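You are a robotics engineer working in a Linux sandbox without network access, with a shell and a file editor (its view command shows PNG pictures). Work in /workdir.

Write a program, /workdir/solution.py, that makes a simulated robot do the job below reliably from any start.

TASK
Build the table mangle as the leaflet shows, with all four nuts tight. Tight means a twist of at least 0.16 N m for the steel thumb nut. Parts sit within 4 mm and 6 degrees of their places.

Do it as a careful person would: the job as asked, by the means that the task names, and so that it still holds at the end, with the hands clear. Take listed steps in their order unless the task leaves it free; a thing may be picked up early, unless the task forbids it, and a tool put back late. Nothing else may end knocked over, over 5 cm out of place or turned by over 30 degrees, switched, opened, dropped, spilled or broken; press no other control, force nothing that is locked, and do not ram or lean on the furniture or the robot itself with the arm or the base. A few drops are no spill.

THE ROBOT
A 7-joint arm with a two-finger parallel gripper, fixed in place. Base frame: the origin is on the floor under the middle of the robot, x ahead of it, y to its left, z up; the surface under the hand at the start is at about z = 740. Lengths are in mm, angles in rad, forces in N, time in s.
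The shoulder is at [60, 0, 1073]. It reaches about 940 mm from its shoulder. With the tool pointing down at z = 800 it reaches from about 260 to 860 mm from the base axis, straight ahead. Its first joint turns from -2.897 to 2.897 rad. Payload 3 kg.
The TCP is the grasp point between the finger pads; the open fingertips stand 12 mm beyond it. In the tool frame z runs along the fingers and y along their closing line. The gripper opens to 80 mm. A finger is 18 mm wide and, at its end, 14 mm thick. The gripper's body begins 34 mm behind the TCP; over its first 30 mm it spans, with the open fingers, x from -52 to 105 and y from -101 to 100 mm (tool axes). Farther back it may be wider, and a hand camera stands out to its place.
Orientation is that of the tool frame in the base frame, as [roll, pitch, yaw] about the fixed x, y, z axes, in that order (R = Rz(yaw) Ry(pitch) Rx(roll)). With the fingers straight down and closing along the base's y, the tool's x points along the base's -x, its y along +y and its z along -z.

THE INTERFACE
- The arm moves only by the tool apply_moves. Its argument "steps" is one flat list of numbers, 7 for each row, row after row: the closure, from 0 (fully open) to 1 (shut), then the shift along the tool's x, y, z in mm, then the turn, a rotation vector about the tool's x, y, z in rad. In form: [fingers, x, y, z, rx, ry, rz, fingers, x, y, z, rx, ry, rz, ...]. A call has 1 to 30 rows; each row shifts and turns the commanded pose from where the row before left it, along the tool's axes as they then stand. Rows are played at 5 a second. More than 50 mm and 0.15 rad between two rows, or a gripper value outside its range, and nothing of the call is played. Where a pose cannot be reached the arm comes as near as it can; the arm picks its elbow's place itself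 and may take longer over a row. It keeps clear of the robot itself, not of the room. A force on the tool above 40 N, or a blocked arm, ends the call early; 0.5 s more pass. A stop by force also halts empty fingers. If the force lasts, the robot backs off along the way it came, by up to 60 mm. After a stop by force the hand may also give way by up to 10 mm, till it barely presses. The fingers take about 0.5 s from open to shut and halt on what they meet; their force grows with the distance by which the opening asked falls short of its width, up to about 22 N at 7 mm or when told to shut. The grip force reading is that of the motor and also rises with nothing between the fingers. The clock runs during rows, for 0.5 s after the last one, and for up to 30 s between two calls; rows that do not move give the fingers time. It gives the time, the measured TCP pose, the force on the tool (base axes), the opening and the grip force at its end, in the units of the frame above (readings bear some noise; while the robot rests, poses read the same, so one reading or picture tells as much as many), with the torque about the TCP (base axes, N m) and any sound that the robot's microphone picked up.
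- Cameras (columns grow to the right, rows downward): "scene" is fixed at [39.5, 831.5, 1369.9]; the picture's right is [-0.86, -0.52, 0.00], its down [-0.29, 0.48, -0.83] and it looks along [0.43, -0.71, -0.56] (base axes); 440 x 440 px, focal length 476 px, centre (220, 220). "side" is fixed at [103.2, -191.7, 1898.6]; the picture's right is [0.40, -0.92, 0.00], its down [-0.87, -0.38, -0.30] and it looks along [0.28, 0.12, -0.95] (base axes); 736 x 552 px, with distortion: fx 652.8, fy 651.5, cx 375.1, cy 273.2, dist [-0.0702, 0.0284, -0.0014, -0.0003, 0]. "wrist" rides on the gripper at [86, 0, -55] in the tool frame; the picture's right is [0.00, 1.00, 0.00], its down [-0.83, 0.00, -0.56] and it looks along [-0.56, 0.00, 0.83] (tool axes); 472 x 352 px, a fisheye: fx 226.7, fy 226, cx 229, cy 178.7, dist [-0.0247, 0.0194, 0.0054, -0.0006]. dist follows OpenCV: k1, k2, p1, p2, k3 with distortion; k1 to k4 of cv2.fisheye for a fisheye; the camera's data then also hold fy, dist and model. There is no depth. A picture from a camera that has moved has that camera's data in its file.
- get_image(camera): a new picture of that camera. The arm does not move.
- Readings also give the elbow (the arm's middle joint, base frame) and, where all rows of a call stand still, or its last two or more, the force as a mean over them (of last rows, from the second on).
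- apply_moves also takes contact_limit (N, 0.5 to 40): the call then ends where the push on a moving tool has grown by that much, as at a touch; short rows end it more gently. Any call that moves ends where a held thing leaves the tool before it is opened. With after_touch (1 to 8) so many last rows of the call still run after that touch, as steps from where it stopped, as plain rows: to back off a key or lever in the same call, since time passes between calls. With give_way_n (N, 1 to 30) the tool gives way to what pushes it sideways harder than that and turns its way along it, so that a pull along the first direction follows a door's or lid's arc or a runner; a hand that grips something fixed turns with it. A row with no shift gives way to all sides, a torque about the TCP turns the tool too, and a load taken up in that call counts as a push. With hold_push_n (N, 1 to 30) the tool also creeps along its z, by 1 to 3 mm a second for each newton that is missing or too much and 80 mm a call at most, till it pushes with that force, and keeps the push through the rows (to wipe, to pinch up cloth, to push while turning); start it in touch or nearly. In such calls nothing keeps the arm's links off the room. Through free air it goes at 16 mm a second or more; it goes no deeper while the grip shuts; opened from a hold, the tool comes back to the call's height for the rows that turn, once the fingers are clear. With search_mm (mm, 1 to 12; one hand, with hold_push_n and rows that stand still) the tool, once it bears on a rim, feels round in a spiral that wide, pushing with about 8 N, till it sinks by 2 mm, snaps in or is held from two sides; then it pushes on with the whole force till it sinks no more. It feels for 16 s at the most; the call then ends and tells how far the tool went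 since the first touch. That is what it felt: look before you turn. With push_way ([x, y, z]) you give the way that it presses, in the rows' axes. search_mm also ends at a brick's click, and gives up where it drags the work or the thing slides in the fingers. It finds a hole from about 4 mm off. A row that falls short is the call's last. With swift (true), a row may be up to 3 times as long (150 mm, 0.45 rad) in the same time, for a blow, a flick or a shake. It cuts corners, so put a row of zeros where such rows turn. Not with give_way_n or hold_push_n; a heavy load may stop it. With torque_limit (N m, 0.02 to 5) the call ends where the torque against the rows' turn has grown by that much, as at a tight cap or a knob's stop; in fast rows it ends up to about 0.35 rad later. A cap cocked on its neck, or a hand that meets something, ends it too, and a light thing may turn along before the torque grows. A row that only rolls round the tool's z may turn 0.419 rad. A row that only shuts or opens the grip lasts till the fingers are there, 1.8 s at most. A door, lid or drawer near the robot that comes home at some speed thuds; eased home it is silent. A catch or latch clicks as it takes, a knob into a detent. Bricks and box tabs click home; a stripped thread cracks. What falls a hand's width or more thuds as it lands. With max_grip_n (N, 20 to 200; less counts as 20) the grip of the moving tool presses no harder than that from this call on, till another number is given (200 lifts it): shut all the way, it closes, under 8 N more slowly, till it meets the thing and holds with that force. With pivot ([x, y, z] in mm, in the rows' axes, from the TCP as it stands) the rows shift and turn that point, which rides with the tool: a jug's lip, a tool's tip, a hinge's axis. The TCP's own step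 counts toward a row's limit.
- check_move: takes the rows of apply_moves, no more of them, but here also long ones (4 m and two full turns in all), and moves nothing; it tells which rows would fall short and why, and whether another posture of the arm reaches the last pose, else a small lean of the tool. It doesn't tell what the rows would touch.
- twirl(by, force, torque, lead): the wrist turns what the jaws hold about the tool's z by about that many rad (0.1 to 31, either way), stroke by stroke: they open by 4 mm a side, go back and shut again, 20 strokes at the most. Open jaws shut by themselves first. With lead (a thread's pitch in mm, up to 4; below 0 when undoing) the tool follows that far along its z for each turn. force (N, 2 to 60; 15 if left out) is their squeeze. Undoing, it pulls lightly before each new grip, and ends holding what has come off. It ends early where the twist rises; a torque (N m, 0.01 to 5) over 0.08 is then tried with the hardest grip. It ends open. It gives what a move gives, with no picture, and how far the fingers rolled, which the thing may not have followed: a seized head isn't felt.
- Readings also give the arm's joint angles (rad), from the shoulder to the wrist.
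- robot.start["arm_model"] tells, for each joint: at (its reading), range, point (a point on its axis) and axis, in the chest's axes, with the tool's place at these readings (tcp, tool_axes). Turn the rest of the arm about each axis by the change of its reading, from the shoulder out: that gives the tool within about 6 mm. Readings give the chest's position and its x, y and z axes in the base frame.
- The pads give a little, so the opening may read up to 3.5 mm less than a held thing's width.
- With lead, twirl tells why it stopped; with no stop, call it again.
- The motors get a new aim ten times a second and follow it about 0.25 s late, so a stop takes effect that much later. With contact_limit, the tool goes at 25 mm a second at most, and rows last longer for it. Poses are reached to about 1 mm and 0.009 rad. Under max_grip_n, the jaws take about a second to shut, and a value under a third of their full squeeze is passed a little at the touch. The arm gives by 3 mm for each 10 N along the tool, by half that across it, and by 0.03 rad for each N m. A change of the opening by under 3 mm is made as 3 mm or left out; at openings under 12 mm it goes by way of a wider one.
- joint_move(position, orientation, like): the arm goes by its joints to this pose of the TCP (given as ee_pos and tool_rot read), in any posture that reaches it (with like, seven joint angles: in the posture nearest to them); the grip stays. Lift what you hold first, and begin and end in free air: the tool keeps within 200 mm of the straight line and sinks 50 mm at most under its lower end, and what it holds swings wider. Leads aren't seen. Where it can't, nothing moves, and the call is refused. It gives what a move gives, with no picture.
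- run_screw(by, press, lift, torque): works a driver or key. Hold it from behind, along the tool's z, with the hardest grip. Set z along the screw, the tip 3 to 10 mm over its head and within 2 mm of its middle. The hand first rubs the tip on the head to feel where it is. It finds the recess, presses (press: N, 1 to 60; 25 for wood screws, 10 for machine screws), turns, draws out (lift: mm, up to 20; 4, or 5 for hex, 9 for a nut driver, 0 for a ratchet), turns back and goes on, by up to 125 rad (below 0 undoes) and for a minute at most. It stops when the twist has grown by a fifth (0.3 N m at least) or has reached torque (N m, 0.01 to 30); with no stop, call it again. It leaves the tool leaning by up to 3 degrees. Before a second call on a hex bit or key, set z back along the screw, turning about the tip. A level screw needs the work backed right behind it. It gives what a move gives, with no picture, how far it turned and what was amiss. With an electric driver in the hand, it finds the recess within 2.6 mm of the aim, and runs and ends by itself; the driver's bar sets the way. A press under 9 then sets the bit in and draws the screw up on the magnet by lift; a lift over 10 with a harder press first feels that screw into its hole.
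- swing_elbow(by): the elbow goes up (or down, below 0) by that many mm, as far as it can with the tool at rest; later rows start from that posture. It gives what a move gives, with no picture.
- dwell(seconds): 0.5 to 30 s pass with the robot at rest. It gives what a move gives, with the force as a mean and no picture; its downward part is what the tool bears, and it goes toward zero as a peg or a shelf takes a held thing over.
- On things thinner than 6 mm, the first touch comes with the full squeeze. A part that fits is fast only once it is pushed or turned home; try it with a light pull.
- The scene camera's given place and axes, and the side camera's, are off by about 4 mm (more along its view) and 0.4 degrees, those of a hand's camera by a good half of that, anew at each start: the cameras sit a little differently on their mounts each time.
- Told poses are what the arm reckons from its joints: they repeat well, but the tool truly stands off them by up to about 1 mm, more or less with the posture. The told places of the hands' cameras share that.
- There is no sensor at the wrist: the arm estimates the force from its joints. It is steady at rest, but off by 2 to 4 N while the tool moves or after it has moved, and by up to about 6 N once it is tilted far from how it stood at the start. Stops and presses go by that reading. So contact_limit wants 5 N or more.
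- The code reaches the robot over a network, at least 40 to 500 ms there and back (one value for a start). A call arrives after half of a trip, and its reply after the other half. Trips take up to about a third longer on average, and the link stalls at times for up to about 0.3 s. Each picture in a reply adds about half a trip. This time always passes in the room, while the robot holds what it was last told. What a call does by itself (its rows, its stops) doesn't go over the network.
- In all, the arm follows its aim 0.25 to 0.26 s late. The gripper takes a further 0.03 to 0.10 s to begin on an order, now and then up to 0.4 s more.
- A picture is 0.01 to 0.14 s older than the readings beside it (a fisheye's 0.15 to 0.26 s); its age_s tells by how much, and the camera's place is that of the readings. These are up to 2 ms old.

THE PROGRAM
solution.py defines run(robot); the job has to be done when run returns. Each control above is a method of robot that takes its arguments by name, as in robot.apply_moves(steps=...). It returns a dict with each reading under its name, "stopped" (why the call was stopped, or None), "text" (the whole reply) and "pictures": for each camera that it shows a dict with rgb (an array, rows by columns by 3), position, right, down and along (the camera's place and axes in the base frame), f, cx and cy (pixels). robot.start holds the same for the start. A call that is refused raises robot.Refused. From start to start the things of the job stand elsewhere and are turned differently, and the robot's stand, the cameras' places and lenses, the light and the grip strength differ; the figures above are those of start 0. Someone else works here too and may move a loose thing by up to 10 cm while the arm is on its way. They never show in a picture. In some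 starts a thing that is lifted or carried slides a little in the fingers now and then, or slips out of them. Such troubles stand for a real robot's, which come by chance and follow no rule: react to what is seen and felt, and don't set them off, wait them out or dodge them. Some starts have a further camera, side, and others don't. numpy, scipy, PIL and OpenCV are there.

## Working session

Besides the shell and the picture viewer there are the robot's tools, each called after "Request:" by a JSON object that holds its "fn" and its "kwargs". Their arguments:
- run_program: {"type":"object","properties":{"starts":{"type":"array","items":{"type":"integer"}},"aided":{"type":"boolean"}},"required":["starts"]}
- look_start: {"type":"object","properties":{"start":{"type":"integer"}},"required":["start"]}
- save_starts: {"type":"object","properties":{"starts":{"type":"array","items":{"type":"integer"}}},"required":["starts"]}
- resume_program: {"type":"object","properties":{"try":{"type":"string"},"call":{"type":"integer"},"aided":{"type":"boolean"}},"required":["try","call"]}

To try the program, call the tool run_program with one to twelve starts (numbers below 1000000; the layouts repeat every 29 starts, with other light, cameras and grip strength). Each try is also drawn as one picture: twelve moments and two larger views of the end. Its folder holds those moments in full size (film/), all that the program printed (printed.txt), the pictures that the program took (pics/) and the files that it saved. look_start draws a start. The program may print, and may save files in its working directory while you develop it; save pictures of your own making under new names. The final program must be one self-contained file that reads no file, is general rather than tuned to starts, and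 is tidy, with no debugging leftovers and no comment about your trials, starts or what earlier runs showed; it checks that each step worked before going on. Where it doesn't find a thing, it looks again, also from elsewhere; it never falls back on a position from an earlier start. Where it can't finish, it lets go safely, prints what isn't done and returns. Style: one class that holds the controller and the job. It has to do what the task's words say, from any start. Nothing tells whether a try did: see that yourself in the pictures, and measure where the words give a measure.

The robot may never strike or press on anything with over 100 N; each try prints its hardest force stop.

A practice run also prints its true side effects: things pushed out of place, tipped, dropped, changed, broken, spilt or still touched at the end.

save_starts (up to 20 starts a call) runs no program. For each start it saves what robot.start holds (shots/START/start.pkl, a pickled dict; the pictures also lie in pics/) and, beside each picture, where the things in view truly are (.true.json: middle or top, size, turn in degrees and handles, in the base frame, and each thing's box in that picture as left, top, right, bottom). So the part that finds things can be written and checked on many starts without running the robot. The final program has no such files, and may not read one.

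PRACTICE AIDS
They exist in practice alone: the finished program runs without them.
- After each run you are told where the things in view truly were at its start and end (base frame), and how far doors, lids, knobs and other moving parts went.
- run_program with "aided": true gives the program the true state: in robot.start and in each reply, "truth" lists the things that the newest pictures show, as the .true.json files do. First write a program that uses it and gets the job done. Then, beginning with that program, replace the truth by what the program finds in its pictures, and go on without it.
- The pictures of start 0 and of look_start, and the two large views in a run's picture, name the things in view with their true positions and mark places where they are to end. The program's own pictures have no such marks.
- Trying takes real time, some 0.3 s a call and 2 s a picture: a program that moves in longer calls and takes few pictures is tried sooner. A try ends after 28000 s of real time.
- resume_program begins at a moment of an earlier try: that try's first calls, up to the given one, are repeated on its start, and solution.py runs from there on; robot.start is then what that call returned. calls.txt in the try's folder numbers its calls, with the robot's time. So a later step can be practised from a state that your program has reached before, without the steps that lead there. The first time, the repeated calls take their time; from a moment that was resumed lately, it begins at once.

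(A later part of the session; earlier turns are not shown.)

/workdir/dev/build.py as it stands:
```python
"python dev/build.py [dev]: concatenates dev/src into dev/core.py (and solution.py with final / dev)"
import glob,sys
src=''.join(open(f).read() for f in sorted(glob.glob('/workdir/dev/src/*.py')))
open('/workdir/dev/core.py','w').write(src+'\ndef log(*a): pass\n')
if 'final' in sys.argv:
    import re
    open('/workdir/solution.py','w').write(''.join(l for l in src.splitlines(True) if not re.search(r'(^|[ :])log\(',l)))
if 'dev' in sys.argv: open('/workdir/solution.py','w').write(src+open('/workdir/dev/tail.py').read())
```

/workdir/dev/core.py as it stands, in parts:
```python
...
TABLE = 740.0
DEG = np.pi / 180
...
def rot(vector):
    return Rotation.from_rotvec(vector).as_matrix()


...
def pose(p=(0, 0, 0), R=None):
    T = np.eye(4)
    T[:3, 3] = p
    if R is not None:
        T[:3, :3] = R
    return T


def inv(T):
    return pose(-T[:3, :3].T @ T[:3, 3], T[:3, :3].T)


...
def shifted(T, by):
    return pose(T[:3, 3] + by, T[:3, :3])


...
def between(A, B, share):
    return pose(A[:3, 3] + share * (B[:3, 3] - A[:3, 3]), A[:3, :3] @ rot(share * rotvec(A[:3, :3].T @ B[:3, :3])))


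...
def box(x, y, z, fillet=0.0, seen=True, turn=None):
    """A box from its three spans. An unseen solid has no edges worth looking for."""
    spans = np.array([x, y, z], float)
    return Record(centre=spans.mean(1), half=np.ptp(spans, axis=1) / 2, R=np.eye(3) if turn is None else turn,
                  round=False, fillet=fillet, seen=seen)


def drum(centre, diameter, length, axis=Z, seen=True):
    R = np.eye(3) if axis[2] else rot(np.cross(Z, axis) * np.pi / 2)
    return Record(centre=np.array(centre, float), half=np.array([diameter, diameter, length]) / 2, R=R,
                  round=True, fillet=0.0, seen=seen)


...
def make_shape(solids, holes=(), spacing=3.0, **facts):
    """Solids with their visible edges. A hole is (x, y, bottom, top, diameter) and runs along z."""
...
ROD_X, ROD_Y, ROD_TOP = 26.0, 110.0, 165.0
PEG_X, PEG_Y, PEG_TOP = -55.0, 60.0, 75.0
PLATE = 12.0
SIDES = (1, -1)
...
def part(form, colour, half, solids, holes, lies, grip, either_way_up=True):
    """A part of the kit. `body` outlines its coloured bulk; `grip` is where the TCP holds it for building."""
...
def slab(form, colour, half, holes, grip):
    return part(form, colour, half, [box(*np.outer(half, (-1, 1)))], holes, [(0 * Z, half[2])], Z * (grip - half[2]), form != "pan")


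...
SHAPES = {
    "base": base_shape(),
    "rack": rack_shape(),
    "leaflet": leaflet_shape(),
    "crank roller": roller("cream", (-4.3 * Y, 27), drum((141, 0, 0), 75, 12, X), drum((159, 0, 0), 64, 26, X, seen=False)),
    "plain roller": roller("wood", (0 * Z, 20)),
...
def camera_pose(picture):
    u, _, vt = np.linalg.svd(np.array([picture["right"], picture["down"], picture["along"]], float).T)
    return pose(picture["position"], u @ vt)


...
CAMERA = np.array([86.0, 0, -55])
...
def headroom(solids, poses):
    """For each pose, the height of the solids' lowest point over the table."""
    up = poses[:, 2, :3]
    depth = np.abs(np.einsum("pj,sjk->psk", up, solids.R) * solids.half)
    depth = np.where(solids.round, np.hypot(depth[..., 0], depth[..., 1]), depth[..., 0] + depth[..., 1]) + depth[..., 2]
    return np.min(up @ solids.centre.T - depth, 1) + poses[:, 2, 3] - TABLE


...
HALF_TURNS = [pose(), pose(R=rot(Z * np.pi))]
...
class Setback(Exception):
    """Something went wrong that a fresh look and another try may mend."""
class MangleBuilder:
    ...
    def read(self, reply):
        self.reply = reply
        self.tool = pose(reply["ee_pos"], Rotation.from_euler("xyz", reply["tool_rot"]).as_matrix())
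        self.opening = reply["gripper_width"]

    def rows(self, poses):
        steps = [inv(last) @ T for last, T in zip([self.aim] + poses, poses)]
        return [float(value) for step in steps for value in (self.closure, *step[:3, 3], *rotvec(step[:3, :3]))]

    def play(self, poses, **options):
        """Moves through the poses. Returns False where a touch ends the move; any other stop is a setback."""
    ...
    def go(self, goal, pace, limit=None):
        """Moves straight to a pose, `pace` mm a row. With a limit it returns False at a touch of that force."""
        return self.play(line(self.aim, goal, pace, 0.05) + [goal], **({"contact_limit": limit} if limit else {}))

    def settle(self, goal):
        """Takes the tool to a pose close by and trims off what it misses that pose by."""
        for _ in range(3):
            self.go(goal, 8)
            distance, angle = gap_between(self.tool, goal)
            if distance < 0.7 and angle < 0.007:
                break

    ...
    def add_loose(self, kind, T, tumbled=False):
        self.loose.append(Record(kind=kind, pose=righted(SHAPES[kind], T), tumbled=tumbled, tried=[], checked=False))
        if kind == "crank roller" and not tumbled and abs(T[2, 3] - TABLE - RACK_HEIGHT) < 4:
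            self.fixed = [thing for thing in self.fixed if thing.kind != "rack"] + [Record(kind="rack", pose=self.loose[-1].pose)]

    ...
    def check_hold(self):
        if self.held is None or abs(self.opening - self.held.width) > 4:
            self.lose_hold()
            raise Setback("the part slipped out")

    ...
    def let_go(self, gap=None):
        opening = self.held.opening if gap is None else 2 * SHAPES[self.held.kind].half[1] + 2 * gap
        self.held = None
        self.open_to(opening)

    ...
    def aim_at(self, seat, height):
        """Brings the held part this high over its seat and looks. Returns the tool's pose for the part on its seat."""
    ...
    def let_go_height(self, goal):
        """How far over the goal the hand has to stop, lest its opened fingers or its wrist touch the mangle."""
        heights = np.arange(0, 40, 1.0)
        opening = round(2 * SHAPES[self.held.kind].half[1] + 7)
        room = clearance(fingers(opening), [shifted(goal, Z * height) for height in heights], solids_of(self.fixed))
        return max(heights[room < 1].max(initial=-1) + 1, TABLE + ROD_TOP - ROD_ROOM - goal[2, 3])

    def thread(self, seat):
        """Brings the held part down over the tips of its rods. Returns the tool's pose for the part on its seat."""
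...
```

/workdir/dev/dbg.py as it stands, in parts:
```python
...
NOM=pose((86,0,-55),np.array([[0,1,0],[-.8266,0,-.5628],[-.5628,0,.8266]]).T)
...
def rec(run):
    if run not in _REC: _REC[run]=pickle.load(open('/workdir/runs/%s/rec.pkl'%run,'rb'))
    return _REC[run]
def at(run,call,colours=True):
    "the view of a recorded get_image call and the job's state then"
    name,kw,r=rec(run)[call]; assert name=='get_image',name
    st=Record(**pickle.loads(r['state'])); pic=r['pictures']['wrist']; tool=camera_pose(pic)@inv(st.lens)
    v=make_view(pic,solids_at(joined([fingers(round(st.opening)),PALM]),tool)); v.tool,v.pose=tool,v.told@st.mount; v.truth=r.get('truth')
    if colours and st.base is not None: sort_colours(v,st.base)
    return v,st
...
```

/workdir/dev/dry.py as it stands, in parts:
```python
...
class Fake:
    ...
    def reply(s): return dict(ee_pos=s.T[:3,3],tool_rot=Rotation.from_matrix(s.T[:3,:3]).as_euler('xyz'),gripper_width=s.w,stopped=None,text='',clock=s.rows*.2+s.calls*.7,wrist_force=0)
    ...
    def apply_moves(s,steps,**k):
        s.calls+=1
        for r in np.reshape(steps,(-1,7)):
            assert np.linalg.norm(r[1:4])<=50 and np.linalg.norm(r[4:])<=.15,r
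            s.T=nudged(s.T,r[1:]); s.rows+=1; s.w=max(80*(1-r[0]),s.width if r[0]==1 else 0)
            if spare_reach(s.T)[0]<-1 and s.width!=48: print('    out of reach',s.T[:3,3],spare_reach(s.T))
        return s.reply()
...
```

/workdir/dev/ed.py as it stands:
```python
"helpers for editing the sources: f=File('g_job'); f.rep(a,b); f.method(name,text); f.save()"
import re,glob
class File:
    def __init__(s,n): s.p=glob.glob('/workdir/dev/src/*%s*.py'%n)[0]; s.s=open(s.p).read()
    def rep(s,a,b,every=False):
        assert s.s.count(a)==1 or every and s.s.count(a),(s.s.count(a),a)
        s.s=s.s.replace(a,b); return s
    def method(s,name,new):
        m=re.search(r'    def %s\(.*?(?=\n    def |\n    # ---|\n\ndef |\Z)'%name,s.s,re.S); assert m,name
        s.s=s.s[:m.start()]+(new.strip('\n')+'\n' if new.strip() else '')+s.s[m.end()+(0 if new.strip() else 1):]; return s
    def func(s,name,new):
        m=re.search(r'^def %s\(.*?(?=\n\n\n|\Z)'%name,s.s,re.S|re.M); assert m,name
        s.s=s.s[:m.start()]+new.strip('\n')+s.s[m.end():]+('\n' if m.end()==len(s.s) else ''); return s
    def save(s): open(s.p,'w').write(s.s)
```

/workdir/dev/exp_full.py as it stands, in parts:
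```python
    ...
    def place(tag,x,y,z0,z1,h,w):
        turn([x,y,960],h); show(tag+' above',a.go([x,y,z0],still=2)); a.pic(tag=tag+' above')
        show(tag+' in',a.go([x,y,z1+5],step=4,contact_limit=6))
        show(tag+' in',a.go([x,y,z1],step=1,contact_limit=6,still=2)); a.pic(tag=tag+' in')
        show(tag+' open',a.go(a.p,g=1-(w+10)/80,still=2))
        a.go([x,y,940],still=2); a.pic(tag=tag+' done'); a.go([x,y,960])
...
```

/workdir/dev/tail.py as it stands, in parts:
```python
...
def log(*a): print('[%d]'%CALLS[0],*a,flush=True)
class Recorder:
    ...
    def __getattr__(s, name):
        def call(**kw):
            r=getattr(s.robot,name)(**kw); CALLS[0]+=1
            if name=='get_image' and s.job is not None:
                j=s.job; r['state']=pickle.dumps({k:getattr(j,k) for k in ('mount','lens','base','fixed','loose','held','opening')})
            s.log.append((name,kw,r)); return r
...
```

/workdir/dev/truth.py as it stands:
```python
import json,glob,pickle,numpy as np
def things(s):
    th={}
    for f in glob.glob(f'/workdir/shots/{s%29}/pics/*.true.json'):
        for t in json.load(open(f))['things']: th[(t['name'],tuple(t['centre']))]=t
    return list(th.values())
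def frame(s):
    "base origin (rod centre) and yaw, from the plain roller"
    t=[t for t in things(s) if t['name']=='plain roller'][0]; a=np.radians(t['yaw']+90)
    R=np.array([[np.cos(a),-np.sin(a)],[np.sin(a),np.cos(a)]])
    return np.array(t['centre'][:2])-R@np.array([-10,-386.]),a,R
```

```bash
cd /workdir; cat > /tmp/e.py <<'E'
import sys; sys.path.insert(0,'/workdir/dev')
from ed import File
f=File('b_models')
f.func('slab','''
def board():
    holes = [(x, 0, -7, 7, 8.4) for x in (-PEG_Y, PEG_Y)]
    return part("board", "wood", (90, 24, 7), [box((-90, 90), (-24, 24), (-7, 7))], holes, [(0 * Z, 7)], 11.4 * Z)


def pan():
    """Of the pan, only the rim shows clear edges."""
    solids = [box((-84, 84), (-29, 29), (-9, 3), seen=False)]
    for side in SIDES:
        solids.append(box((-80, 80), (side * 28.1, side * 30), (6.75, 8.65), fillet=0.95))
        solids.append(box((side * 82.1, side * 85), (-25, 25), (6.25, 9.15), fillet=1.45))
    return part("pan", "steel", (85, 30, 9), solids, [], [(0 * Z, 9)], 5 * Z, False)
''')
f.rep('''slab("board", "wood", (90, 24, 7), [(x, 0, -7, 7, 8.4) for x in (-PEG_Y, PEG_Y)], 18.4)''','board()')
f.rep('''slab("pan", "steel", (85, 30, 9), [], 14)''','pan()')
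f.rep('''[drum((0, 0, 0), 40, 190, X), drum''','''[drum((0, 0, 0), 40, 182, X), drum((0, 0, 0), 34, 190, X), drum''')
f.rep('''    return make_shape(solids, spacing=5.0''','''        solids.append(box((-11.5, 11.5), (y * 87, y * 98), (PLATE, PLATE + 6), seen=False))
    return make_shape(solids, spacing=5.0''')
f.rep('''FINGERTIP = 12.4
''','''FINGERTIP = 12.4
LENS = pose((85.6, 0, -55.1), rot(Y * -34.25 * DEG) @ rot(Z * 90 * DEG))  # the hand's camera in the tool's frame
''')
f.save()
f=File('e_arm')
f.rep('''CAMERA = np.array([86.0, 0, -55])
''','').rep('@ CAMERA','@ LENS[:3, 3]').save()
f=File('f_grips')
f.rep('''[(pose(X * along) @ half, abs(along) / 8) for half in HALF_TURNS for along in (0, -18, 18, -36, 36)]''','''[(half @ pose(X * along), along / 8) for half in HALF_TURNS for along in (0, 18, 36)]''').save()
f=File('g_job')
f.rep('''        self.robot = robot
''','''        self.robot = robot
        self.bias = np.zeros(3)  # of the tool's told place against the camera's
''')
f.rep('''        self.lens = inv(self.tool) @ camera_pose(robot.start["pictures"]["wrist"])
''','')
f.rep('''pose(reply["ee_pos"], Rot''','''pose(reply["ee_pos"] - self.bias, Rot''')
f.rep('''            if i + 30 < len(poses) or chunk[-1] is start:
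                self.aim = chunk[-1]
            else:  # half of what the arm misses its aim by is taken to be lasting
                self.aim = between(chunk[-1], self.tool, 0.5)
        return True
''','''            self.aim = chunk[-1]
        return True

    def trim(self):
        """In free air, half of what the arm misses its aim by is taken to be lasting."""
        self.aim = between(self.aim, self.tool, 0.5)
''')
f.rep('''            self.go(goal, 8)
            distance''','''            self.go(goal, 8)
            self.trim()
            distance''')
f.rep('''            self.play(poses[i:i + 30])
        return True''','''            self.play(poses[i:i + 30])
        self.trim()
        return True''')
f.rep('''        tool = camera_pose(picture) @ inv(self.lens)
''','''        tool = camera_pose(picture) @ inv(LENS)
        drift = (self.tool - tool)[:3, 3]
        self.bias, self.tool, self.aim = self.bias + drift, shifted(self.tool, -drift), shifted(self.aim, -drift)
''')
f.rep('np.array((1, 0.3, 1, 0.003, turn / 2, 0.003))','np.array((1, 0.6, 1, 0.004, turn / 2, 0.004))')
f.method('put_on_rods','''
    def feel_in(self, width):
        """Feels round in a spiral till the held part, which bears on an edge, sinks past it."""
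        self.read(self.robot.apply_moves(steps=self.rows([self.aim] * 3), hold_push_n=8, search_mm=width))
        log('  feel', self.reply['text'], self.tool[:3, 3] - self.aim[:3, 3])
        self.aim = self.tool

    def put_on_rods(self, seat):
        goal = self.thread(seat)
        height = self.let_go_height(goal)
        log('  let go at', height)
        if not self.go(shifted(goal, Z * height), 2.5, 12) and (self.tool @ self.held.pose)[2, 3] > TABLE + ROD_TOP - 22:
            self.feel_in(3)
            self.go(pose((*self.tool[:2, 3], goal[2, 3] + height), self.tool[:3, :3]), 2.5, 12)
        self.check_hold()
        self.let_go(3.5)
''')
f.method('lay_in','''
    def lay_in(self, seat):
        """Lowers the pan or a roller between the rods."""
        height = ROD_TOP + 14 - seat.pose[2, 3] + SHAPES[seat.kind].half[2]
        goal = self.aim_at(seat, height)
        self.settle(shifted(goal, Z * height))
        if not self.go(shifted(goal, Z * 30), 3, 12):
            raise Setback(f"the {seat.kind} met something above its seat")
        for _ in range(3):
            goal = self.aim_at(seat, 30)
            self.settle(shifted(goal, Z * 28))
            self.go(goal, 1.5, 10)
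            log('  laid at', self.tool[:3, 3] - goal[:3, 3])
            if self.tool[2, 3] - goal[2, 3] < (2.5 if seat.kind == "drip pan" else 6):
                self.check_hold()
                return self.let_go(3.5)
            self.go(shifted(goal, Z * 30), 4)
        raise Setback(f"the {seat.kind} does not sink into its seat")
''')
f.rep('''            self.add_loose(seat.kind, T, True)''','''            self.add_loose(seat.kind, shifted(T, Z * max(0, place[2, 3] - T[2, 3])), True)''')
f.save()
E
python /tmp/e.py; sed -i "s/'mount','lens','base'/'mount','base'/" dev/tail.py; sed -i 's/inv(st.lens)/inv(LENS)/' dev/dbg.py; python - <<'E'
import sys; sys.path.insert(0,'/workdir/dev')
from dbg import *
print(LENS-NOM)
for k in ('crank roller','plain roller'):
    s=SHAPES[k]; print(k,[headroom(s.solids,r[None]) for r in s.rests])
L=rec('018_start3'); print([k for k in L[5][2]],[ (n,list(r)) for n,k,r in L if n=='get_image'][0])
E
python dev/dry.py 0 14 18 | tail -20
```

```text
[[ 0.   0.  -0.  -0.4]
 [-0.   0.   0.   0. ]
 [ 0.  -0.  -0.  -0.1]
 [ 0.   0.   0.   0. ]]
crank roller [array([6.5]), array([-0.27])]
plain roller [array([24.]), array([0.])]
['stopped', 'text', 'clock', 'ee_pos', 'tool_rot', 'wrist_force', 'mean force', 'wrist_torque', 'gripper_width', 'grasp_force', 'joint angles', 'elbow', "joints allow a turn about the tool's z of", 'chest position', 'chest axes', 'pictures'] ('get_image', ['stopped', 'text', 'taken', 'pictures', 'state'])
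    SETBACK no thumb nut was found
    SETBACK no thumb nut was found
    SETBACK no thumb nut was found
    SETBACK no thumb nut was found
Gave up: no thumb nut was found.
Not built in: thumb nut, feed board
Nuts not checked for tightness: 4
14 left 2 ['cream', 'pressure', 'brass', 'thumb'] rows 2519 calls 330 31s
    SETBACK the thumb nut cannot be taken up
    SETBACK no thumb nut was found
    SETBACK no thumb nut was found
    SETBACK no thumb nut was found
    SETBACK no thumb nut was found
    SETBACK no thumb nut was found
    SETBACK no thumb nut was found
    SETBACK no thumb nut was found
Gave up: no thumb nut was found.
Not built in: thumb nut, feed board
Nuts not checked for tightness: 4
18 left 2 ['red', 'feed', 'black', 'cream', 'cream'] rows 2709 calls 347 33s
```

```bash
cd /workdir; python dev/build.py dev
```

```text
(no output)
```

Request:
{"fn": "run_program", "kwargs": {"starts": [0,3,15,27,6,13], "aided": true}}

```text
start 0: the program ran to its end; ended at 789 s after 389 calls; force stops 0; side effects: none; picture: runs/019_start0/film.png
truly, at the start (base frame, mm): black bearing middle [589.0, 192.0, 752.0], turned -75.0 degrees; black bearing middle [492.0, 327.0, 752.0], turned -17.0 degrees; cream bearing middle [396.0, 352.0, 760.0], turned 100.0 degrees; cream bearing middle [290.0, 344.0, 760.0], turned 75.0 degrees; pressure pad middle [494.0, 507.0, 747.0], turned -97.0 degrees; pressure pad middle [579.0, 405.0, 747.0], turned -86.0 degrees; brass bridge middle [371.0, 447.0, 745.0], turned 117.0 degrees; brass bridge middle [360.0, 263.0, 745.0], turned -12.0 degrees; red buffer middle [421.0, 209.0, 749.0], turned 2.0 degrees; red buffer middle [423.0, 265.0, 749.0], turned -19.0 degrees; red buffer middle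 [376.0, 12.0, 749.0], turned 0.0 degrees; red buffer middle [297.0, 240.0, 749.0], turned -108.0 degrees; crank roller middle [506.0, -276.0, 784.0], turned -90.0 degrees; plain roller middle [484.0, -386.0, 784.0], turned -90.0 degrees; drip pan middle [299.0, 116.0, 749.0], turned -86.0 degrees; feed board middle [365.0, -122.0, 747.0], turned -84.0 degrees
truly, at the end (base frame, mm): black bearing middle [494.0, -110.0, 792.0], turned -90.0 degrees; black bearing middle [493.0, 111.0, 792.0], turned -90.0 degrees; cream bearing middle [396.0, 352.0, 760.0], turned 100.0 degrees; cream bearing middle [290.0, 344.0, 760.0], turned 75.0 degrees; pressure pad middle [494.0, 507.0, 747.0], turned -97.0 degrees; pressure pad middle [579.0, 405.0, 747.0], turned -86.0 degrees; brass bridge middle [371.0, 447.0, 745.0], turned 117.0 degrees; brass bridge middle [360.0, 263.0, 745.0], turned -12.0 degrees; red buffer middle [421.0, 209.0, 749.0], turned 2.0 degrees; red buffer middle [423.0, 265.0, 749.0], turned -19.0 degrees; red buffer middle [376.0, 12.0, 749.0], turned 0.0 degrees; red buffer middle [297.0, 240.0, 749.0], turned -108.0 degrees; crank roller middle [494.0, -21.0, 798.0], turned -180.0 degrees; plain roller middle [484.0, -386.0, 784.0], turned -90.0 degrees; drip pan middle [494.0, 0.0, 761.0], turned -90.0 degrees; feed board middle [345.0, -160.0, 747.0], turned -30.0 degrees
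calls | 389 | real 654 cpu 77 | ee_pos: [494.5, -109.5, 824.1] | tool_rot: [-3.133, -0.03, 3.127] | wrist_force: [0.2, 0.6, -2.0] | mean force: [0.56, 0.17, 1.26] | wrist_torque: [0.0, 0.18, 0.23] | gripper_width: 23.7 | grasp_force: 21.6 | joint angles: [-0.072, 0.23, -0.159, 2.55, 0.054, 0.393, -0.264] | elbow: [210.0, -24.0, 1362.1] | joints allow a turn about the tool's z of: [2.967, -4.189] | the tool went since the first touch: [0.5, 1.1, -80.3] | chest position: [0.1, -0.0, 1072.9] | chest axes: [[1.0, 0.0, 0.0], [0.0, 1.0, 0.0], [0.0, 0.0, 1.0]] [  0.7   1.  -80.2] | Gave up: the crank roller is not on its seat. | Not built in: crank roller, cream bearing, cream bearing, plain roller, pressure pad, pressure pad, red buffer | Nuts not checked for tightness: 4

start 3: the program ran to its end; ended at 596 s after 338 calls; force stops 0; side effects: none; picture: runs/019_start3/film.png
truly, at the start (base frame, mm): black bearing middle [727.0, 141.0, 752.0], turned 63.0 degrees; black bearing middle [548.0, 454.0, 752.0], turned 114.0 degrees; cream bearing middle [726.0, -46.0, 760.0], turned -170.0 degrees; cream bearing middle [412.0, 242.0, 760.0], turned 83.0 degrees; pressure pad middle [427.0, 457.0, 747.0], turned -53.0 degrees; pressure pad middle [733.0, 288.0, 747.0], turned -125.0 degrees; brass bridge middle [575.0, 270.0, 745.0], turned 112.0 degrees; brass bridge middle [671.0, 481.0, 745.0], turned -100.0 degrees; red buffer middle [544.0, 332.0, 749.0], turned 86.0 degrees; red buffer middle [363.0, -2.0, 749.0], turned -14.0 degrees; red buffer middle [645.0, 225.0, 749.0], turned -62.0 degrees; red buffer middle [405.0, 314.0, 749.0], turned 141.0 degrees; crank roller middle [606.0, -326.0, 784.0], turned -90.0 degrees; plain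 roller middle [584.0, -436.0, 784.0], turned -90.0 degrees; drip pan middle [452.0, 58.0, 749.0], turned 113.0 degrees; feed board middle [433.0, -130.0, 747.0], turned 44.0 degrees
truly, at the end (base frame, mm): black bearing middle [594.0, -161.0, 792.0], turned 90.0 degrees; black bearing middle [595.0, 60.0, 792.0], turned 90.0 degrees; cream bearing middle [595.0, -161.0, 825.0], turned 90.0 degrees; cream bearing middle [595.0, 61.0, 825.0], turned 90.0 degrees; pressure pad middle [427.0, 457.0, 747.0], turned -53.0 degrees; pressure pad middle [733.0, 288.0, 747.0], turned -125.0 degrees; brass bridge middle [575.0, 270.0, 745.0], turned 112.0 degrees; brass bridge middle [671.0, 481.0, 745.0], turned -100.0 degrees; red buffer middle [544.0, 332.0, 749.0], turned 86.0 degrees; red buffer middle [363.0, -2.0, 749.0], turned -14.0 degrees; red buffer middle [645.0, 225.0, 749.0], turned -62.0 degrees; red buffer middle [405.0, 314.0, 749.0], turned 141.0 degrees; crank roller middle [594.0, -72.0, 798.0], turned 180.0 degrees; plain roller middle [595.0, -49.0, 838.0], turned 0.0 degrees; drip pan middle [595.0, -50.0, 761.0], turned 90.0 degrees; feed board middle [433.0, -130.0, 747.0], turned 44.0 degrees
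calls | 338 | real 557 cpu 93 | Gave up: the plain roller cannot be taken up. | Not built in: plain roller, pressure pad, pressure pad, red buffer, red buffer, red buffer, red buffer, brass  | Nuts not checked for tightness: 4

start 15: the program ran to its end; ended at 1136 s after 639 calls; force stops 0; side effects: none; picture: runs/019_start15/film.png
truly, at the start (base frame, mm): black bearing middle [553.0, 411.0, 752.0], turned -72.0 degrees; black bearing middle [186.0, 663.0, 752.0], turned -9.0 degrees; cream bearing middle [54.0, 504.0, 760.0], turned 52.0 degrees; cream bearing middle [164.0, 393.0, 760.0], turned 147.0 degrees; pressure pad middle [363.0, 777.0, 747.0], turned -152.0 degrees; pressure pad middle [232.0, 470.0, 747.0], turned 46.0 degrees; brass bridge middle [122.0, 605.0, 745.0], turned 76.0 degrees; brass bridge middle [-59.0, 559.0, 745.0], turned -120.0 degrees; red buffer middle [165.0, 538.0, 749.0], turned 112.0 degrees; red buffer middle [57.0, 390.0, 749.0], turned 14.0 degrees; red buffer middle [282.0, 531.0, 749.0], turned 78.0 degrees; red buffer middle [447.0, 554.0, 749.0], turned 17.0 degrees; crank roller middle [659.0, 127.0, 784.0], turned -45.0 degrees; plain roller middle [721.0, 34.0, 784.0], turned -45.0 degrees; drip pan middle [269.0, 273.0, 749.0], turned -26.0 degrees; feed board middle [417.0, 121.0, 747.0], turned -37.0 degrees
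truly, at the end (base frame, mm): black bearing middle [534.0, 236.0, 792.0], turned -45.0 degrees; black bearing middle [378.0, 392.0, 792.0], turned -45.0 degrees; cream bearing middle [377.0, 392.0, 825.0], turned -45.0 degrees; cream bearing middle [534.0, 236.0, 825.0], turned 135.0 degrees; pressure pad middle [533.0, 236.0, 852.0], turned 134.0 degrees; pressure pad middle [377.0, 392.0, 852.0], turned -45.0 degrees; brass bridge middle [122.0, 605.0, 745.0], turned 76.0 degrees; brass bridge middle [-59.0, 559.0, 745.0], turned -120.0 degrees; red buffer middle [261.0, 378.0, 749.0], turned 18.0 degrees; red buffer middle [331.0, 479.0, 749.0], turned -143.0 degrees; red buffer middle [304.0, 301.0, 749.0], turned 29.0 degrees; red buffer middle [289.0, 437.0, 749.0], turned -97.0 degrees; crank roller middle [472.0, 297.0, 798.0], turned -135.0 degrees; plain roller middle [455.0, 316.0, 838.0], turned 45.0 degrees; drip pan middle [456.0, 313.0, 761.0], turned -45.0 degrees; feed board middle [417.0, 121.0, 747.0], turned -37.0 degrees
calls | 639 | real 1014 cpu 88 | ee_pos: [378.3, 393.0, 833.0] | tool_rot: [3.14, 0.003, -2.361] | wrist_force: [1.0, 1.0, -1.0] | mean force: [0.35, 0.73, -0.75] | wrist_torque: [-0.26, 0.15, 0.34] | gripper_width: 23.8 | grasp_force: 30.6 | joint angles: [1.778, 0.476, -0.827, 2.34, 0.682, 0.569, -0.367] | elbow: [79.0, 203.2, 1328.2] | joints allow a turn about the tool's z of: [2.793, -4.538] | chest position: [0.0, 0.1, 1073.1] | chest axes: [[1.0, 0.0, 0.0], [0.0, 1.0, 0.0], [0.0, 0.0, 1.0]] [  0.    0.5 -79.4] | ee_pos: [534.2, 236.6, 870.2] | tool_rot: [3.128, -0.014, -2.372] | wrist_force: [1.4, 1.6, 0.9] | mean force: [2.83, 1.66, 3.1] | wrist_torque: [-0.28, 0.17, 0.14] | gripper_width: 23.4 | grasp_force: 30.9 | joint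 angles: [1.461, 0.51, -0.986, 2.244, 0.67, 0.737, -0.77] | elbow: [150.0, 185.1, 1326.9] | joints allow a turn about the tool's z of: [3.142, -3.142] | the tool went since the first touch: [-0.4, 0.9, -29.4] | chest position: [0.0, 0.1, 1073.1] | chest axes: [[1.0, 0.0, 0.0], [0.0, 1.0, 0.0], [0.0, 0.0, 1.0]] | stopped in row 3: it sank and bears again, or is held from two sides; the commanded pose is now the measured o | Gave up: the red buffer does not go on its rods. | Not built in: red buffer, red buffer, red buffer, red buffer, brass bridge, brass bridge, thumb nut, thumb nut | Nuts not checked for tightness: 4

start 27: the program ran to its end; ended at 1199 s after 662 calls; force stops 0; side effects: none; picture: runs/019_start27/film.png
truly, at the start (base frame, mm): black bearing middle [669.0, 27.0, 752.0], turned 106.0 degrees; black bearing middle [650.0, 97.0, 752.0], turned 90.0 degrees; cream bearing middle [619.0, 235.0, 760.0], turned 22.0 degrees; cream bearing middle [538.0, 293.0, 760.0], turned 173.0 degrees; pressure pad middle [464.0, 542.0, 747.0], turned -136.0 degrees; pressure pad middle [655.0, 441.0, 747.0], turned 41.0 degrees; brass bridge middle [427.0, 271.0, 745.0], turned 4.0 degrees; brass bridge middle [459.0, 370.0, 745.0], turned -8.0 degrees; red buffer middle [515.0, 422.0, 749.0], turned 126.0 degrees; red buffer middle [362.0, 223.0, 749.0], turned 114.0 degrees; red buffer middle [359.0, 331.0, 749.0], turned -67.0 degrees; red buffer middle [307.0, 181.0, 749.0], turned 82.0 degrees; crank roller middle [556.0, -276.0, 784.0], turned -90.0 degrees; plain roller middle [534.0, -386.0, 784.0], turned -90.0 degrees; drip pan middle [412.0, 108.0, 749.0], turned -87.0 degrees; feed board middle [375.0, -87.0, 747.0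], turned -3.0 degrees
truly, at the end (base frame, mm): black bearing middle [544.0, 109.0, 792.0], turned 90.0 degrees; black bearing middle [543.0, -111.0, 792.0], turned -90.0 degrees; cream bearing middle [544.0, -111.0, 825.0], turned -90.0 degrees; cream bearing middle [544.0, 111.0, 825.0], turned 90.0 degrees; pressure pad middle [544.0, 110.0, 852.0], turned 90.0 degrees; pressure pad middle [543.0, -111.0, 852.0], turned -90.0 degrees; brass bridge middle [427.0, 271.0, 745.0], turned 4.0 degrees; brass bridge middle [459.0, 370.0, 745.0], turned -8.0 degrees; red buffer middle [453.0, 173.0, 749.0], turned 147.0 degrees; red buffer middle [511.0, 205.0, 749.0], turned -10.0 degrees; red buffer middle [428.0, 99.0, 749.0], turned 145.0 degrees; red buffer middle [307.0, 181.0, 749.0], turned 82.0 degrees; crank roller middle [544.0, -24.0, 798.0], turned 180.0 degrees; plain roller middle [544.0, 1.0, 838.0], turned 0.0 degrees; drip pan middle [544.0, 1.0, 761.0], turned 90.0 degrees; feed board middle [375.0, -87.0, 747.0], turned -3.0 degrees
calls | 662 | real 1005 cpu 120 | ee_pos: [544.2, -109.8, 846.6] | tool_rot: [-3.107, 0.0, 3.141] | wrist_force: [0.5, -1.6, 0.5] | mean force: [-0.43, -0.16, 2.96] | wrist_torque: [0.11, 0.18, 0.03] | gripper_width: 23.7 | grasp_force: 35.7 | joint angles: [1.862, -0.504, -2.14, 2.36, -0.81, 0.648, 0.353] | elbow: [182.0, -164.0, 1328.0] | joints allow a turn about the tool's z of: [2.094, -4.189] | the tool went since the first touch: [-0.6, 1.3, -67.0] | chest position: [-0.1, -0.0, 1072.8] | chest axes: [[1.0, 0.0, 0.0], [0.0, 1.0, 0.0], [0.0, 0.0, 1.0]] | stopped in row 3: it sank and bears again, or is held from two sides; the commanded pose is now the measured o | Gave up: the red buffer does not go on its rods.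 | Not built in: red buffer, red buffer, red buffer, red buffer, brass bridge, brass bridge, thumb nut, thumb nut | Nuts not checked for tightness: 4

start 6: the program ran to its end; ended at 806 s after 465 calls; force stops 0; side effects: none; picture: runs/019_start6/film.png
truly, at the start (base frame, mm): black bearing middle [32.0, 745.0, 752.0], turned 40.0 degrees; black bearing middle [242.0, 490.0, 752.0], turned -26.0 degrees; cream bearing middle [363.0, 528.0, 760.0], turned 82.0 degrees; cream bearing middle [81.0, 462.0, 760.0], turned 51.0 degrees; pressure pad middle [89.0, 612.0, 747.0], turned -107.0 degrees; pressure pad middle [-57.0, 711.0, 747.0], turned -73.0 degrees; brass bridge middle [288.0, 624.0, 745.0], turned 25.0 degrees; brass bridge middle [166.0, 807.0, 745.0], turned 65.0 degrees; red buffer middle [235.0, 572.0, 749.0], turned -57.0 degrees; red buffer middle [-36.0, 560.0, 749.0], turned 59.0 degrees; red buffer middle [148.0, 639.0, 749.0], turned 97.0 degrees; red buffer middle [60.0, 397.0, 749.0], turned -93.0 degrees; crank roller middle [588.0, 198.0, 784.0], turned -45.0 degrees; plain roller middle [651.0, 105.0, 784.0], turned -45.0 degrees; drip pan middle [205.0, 345.0, 749.0], turned -48.0 degrees; feed board middle [322.0, 178.0, 747.0], turned -36.0 degrees
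truly, at the end (base frame, mm): black bearing middle [308.0, 463.0, 792.0], turned -46.0 degrees; black bearing middle [463.0, 306.0, 792.0], turned 135.0 degrees; cream bearing middle [463.0, 307.0, 825.0], turned 135.0 degrees; cream bearing middle [307.0, 463.0, 825.0], turned -45.0 degrees; pressure pad middle [89.0, 612.0, 747.0], turned -107.0 degrees; pressure pad middle [-57.0, 711.0, 747.0], turned -73.0 degrees; brass bridge middle [288.0, 624.0, 745.0], turned 25.0 degrees; brass bridge middle [166.0, 807.0, 745.0], turned 65.0 degrees; red buffer middle [235.0, 572.0, 749.0], turned -57.0 degrees; red buffer middle [-36.0, 560.0, 749.0], turned 59.0 degrees; red buffer middle [148.0, 639.0, 749.0], turned 97.0 degrees; red buffer middle [60.0, 397.0, 749.0], turned -93.0 degrees; crank roller middle [402.0, 367.0, 798.0], turned -135.0 degrees; plain roller middle [385.0, 386.0, 838.0], turned -135.0 degrees; drip pan middle [385.0, 386.0, 761.0], turned -45.0 degrees; feed board middle [322.0, 178.0, 747.0], turned -36.0 degrees
calls | 465 | real 676 cpu 93 | ee_pos: [463.0, 307.6, 823.4] | tool_rot: [3.14, -0.024, -2.36] | wrist_force: [0.6, -1.1, 0.6] | mean force: [2.27, -0.07, 1.52] | wrist_torque: [0.11, -0.04, 0.22] | gripper_width: 23.8 | grasp_force: 37.9 | joint angles: [-0.326, 0.586, 0.918, 2.297, -0.813, 0.656, 0.428] | elbow: [286.1, -7.1, 1308.0] | joints allow a turn about the tool's z of: [2.967, -4.189] | the tool went since the first touch: [0.1, 0.8, -79.8] | chest position: [-0.1, -0.1, 1073.2] | chest axes: [[1.0, 0.0, 0.0], [0.0, 1.0, 0.0], [0.0, 0.0, 1.0]] [  0.7   0.7 -79.9] | ee_pos: [462.7, 307.4, 847.4] | tool_rot: [-3.12, 0.005, -2.356] | wrist_force: [-0.3, -0.5, 0.3] | mean force: [1.34, -0.64, 1.97] | wrist_torque: [-0.03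, -0.12, 0.21] | gripper_width: 23.8 | grasp_force: 38.3 | joint angles: [0.442, 0.281, 0.199, 2.381, -0.161, 0.483, -0.01] | elbow: [201.9, 85.1, 1353.9] | joints allow a turn about the tool's z of: [2.967, -4.189] | the tool went since the first touch: [-0.5, 0.5, -64.7] | chest position: [-0.1, -0.1, 1073.2] | chest axes: [[1.0, 0.0, 0.0], [0.0, 1.0, 0.0], [0.0, 0.0, 1.0]] | stopped in row 3: it sank and bears again, or is held from two sides; the commanded pose is now the measured o | Gave up: the plain roller is not on its seat. | Not built in: plain roller, pressure pad, pressure pad, red buffer, red buffer, red buffer, red buffer, brass  | Nuts not checked for tightness: 4

start 13: the program ran to its end; ended at 691 s after 396 calls; force stops 0; side effects: none; picture: runs/019_start13/film.png
truly, at the start (base frame, mm): black bearing middle [685.0, 187.0, 752.0], turned -92.0 degrees; black bearing middle [426.0, 546.0, 752.0], turned 75.0 degrees; cream bearing middle [389.0, 442.0, 760.0], turned 74.0 degrees; cream bearing middle [490.0, 461.0, 760.0], turned 30.0 degrees; pressure pad middle [343.0, 626.0, 747.0], turned -110.0 degrees; pressure pad middle [629.0, 503.0, 747.0], turned 158.0 degrees; brass bridge middle [668.0, 382.0, 745.0], turned 52.0 degrees; brass bridge middle [712.0, 574.0, 745.0], turned -165.0 degrees; red buffer middle [321.0, 527.0, 749.0], turned -92.0 degrees; red buffer middle [578.0, 330.0, 749.0], turned 57.0 degrees; red buffer middle [502.0, 386.0, 749.0], turned 57.0 degrees; red buffer middle [445.0, 370.0, 749.0], turned 86.0 degrees; crank roller middle [556.0, -126.0, 784.0], turned -90.0 degrees; plain roller middle [534.0, -236.0, 784.0], turned -90.0 degrees; drip pan middle [337.0, 263.0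, 749.0], turned -87.0 degrees; feed board middle [364.0, 47.0, 747.0], turned 77.0 degrees
truly, at the end (base frame, mm): black bearing middle [544.0, 261.0, 792.0], turned -90.0 degrees; black bearing middle [544.0, 40.0, 792.0], turned -90.0 degrees; cream bearing middle [389.0, 442.0, 760.0], turned 74.0 degrees; cream bearing middle [490.0, 461.0, 760.0], turned 30.0 degrees; pressure pad middle [343.0, 626.0, 747.0], turned -110.0 degrees; pressure pad middle [629.0, 503.0, 747.0], turned 158.0 degrees; brass bridge middle [668.0, 382.0, 745.0], turned 52.0 degrees; brass bridge middle [594.0, 570.0, 745.0], turned 150.0 degrees; red buffer middle [321.0, 527.0, 749.0], turned -92.0 degrees; red buffer middle [578.0, 330.0, 749.0], turned 57.0 degrees; red buffer middle [502.0, 386.0, 749.0], turned 57.0 degrees; red buffer middle [445.0, 370.0, 749.0], turned 86.0 degrees; crank roller middle [544.0, 174.0, 798.0], turned 0.0 degrees; plain roller middle [534.0, -236.0, 784.0], turned -90.0 degrees; drip pan middle [544.0, 150.0, 761.0], turned -90.0 degrees; feed board middle [364.0, 47.0, 747.0], turned 77.0 degrees
calls | 396 | real 608 cpu 79 | ee_pos: [543.0, 259.3, 824.8] | tool_rot: [-3.14, -0.01, -3.14] | wrist_force: [3.6, -0.6, -1.7] | mean force: [2.8, 0.05, -0.61] | wrist_torque: [0.04, -0.14, 0.27] | gripper_width: 23.8 | grasp_force: 38.0 | joint angles: [0.456, 0.419, 0.033, 2.217, -0.021, 0.517, 0.504] | elbow: [241.9, 92.2, 1328.0] | joints allow a turn about the tool's z of: [2.269, -4.887] | chest position: [0.1, -0.1, 1073.1] | chest axes: [[1.0, 0.0, -0.0001], [0.0, 1.0, 0.0], [0.0001, 0.0, 1.0]] [  0.6  -0.1 -78.5] | ee_pos: [543.6, 39.1, 825.3] | tool_rot: [3.14, -0.007, -3.136] | wrist_force: [3.6, 1.5, 0.5] | mean force: [2.78, 0.65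, -0.15] | wrist_torque: [-0.12, -0.69, 0.21] | gripper_width: 23.4 | grasp_force: 37.8 | joint angles: [0.251, 0.295, -0.155, 2.44, 0.119, 0.419, -0.01] | elbow: [228.2, 30.1, 1352.1] | joints allow a turn about the tool's z of: [2.793, -4.363] | chest position: [0.1, -0.1, 1073.1] | chest axes: [[1.0, 0.0, -0.0001], [0.0, 1.0, 0.0], [0.0001, 0.0, 1.0]] [  1.    0.  -78.4] | Gave up: the crank roller is not on its seat. | Not built in: crank roller, cream bearing, cream bearing, plain roller, pressure pad, pressure pad, red buffer | Nuts not checked for tightness: 4
```

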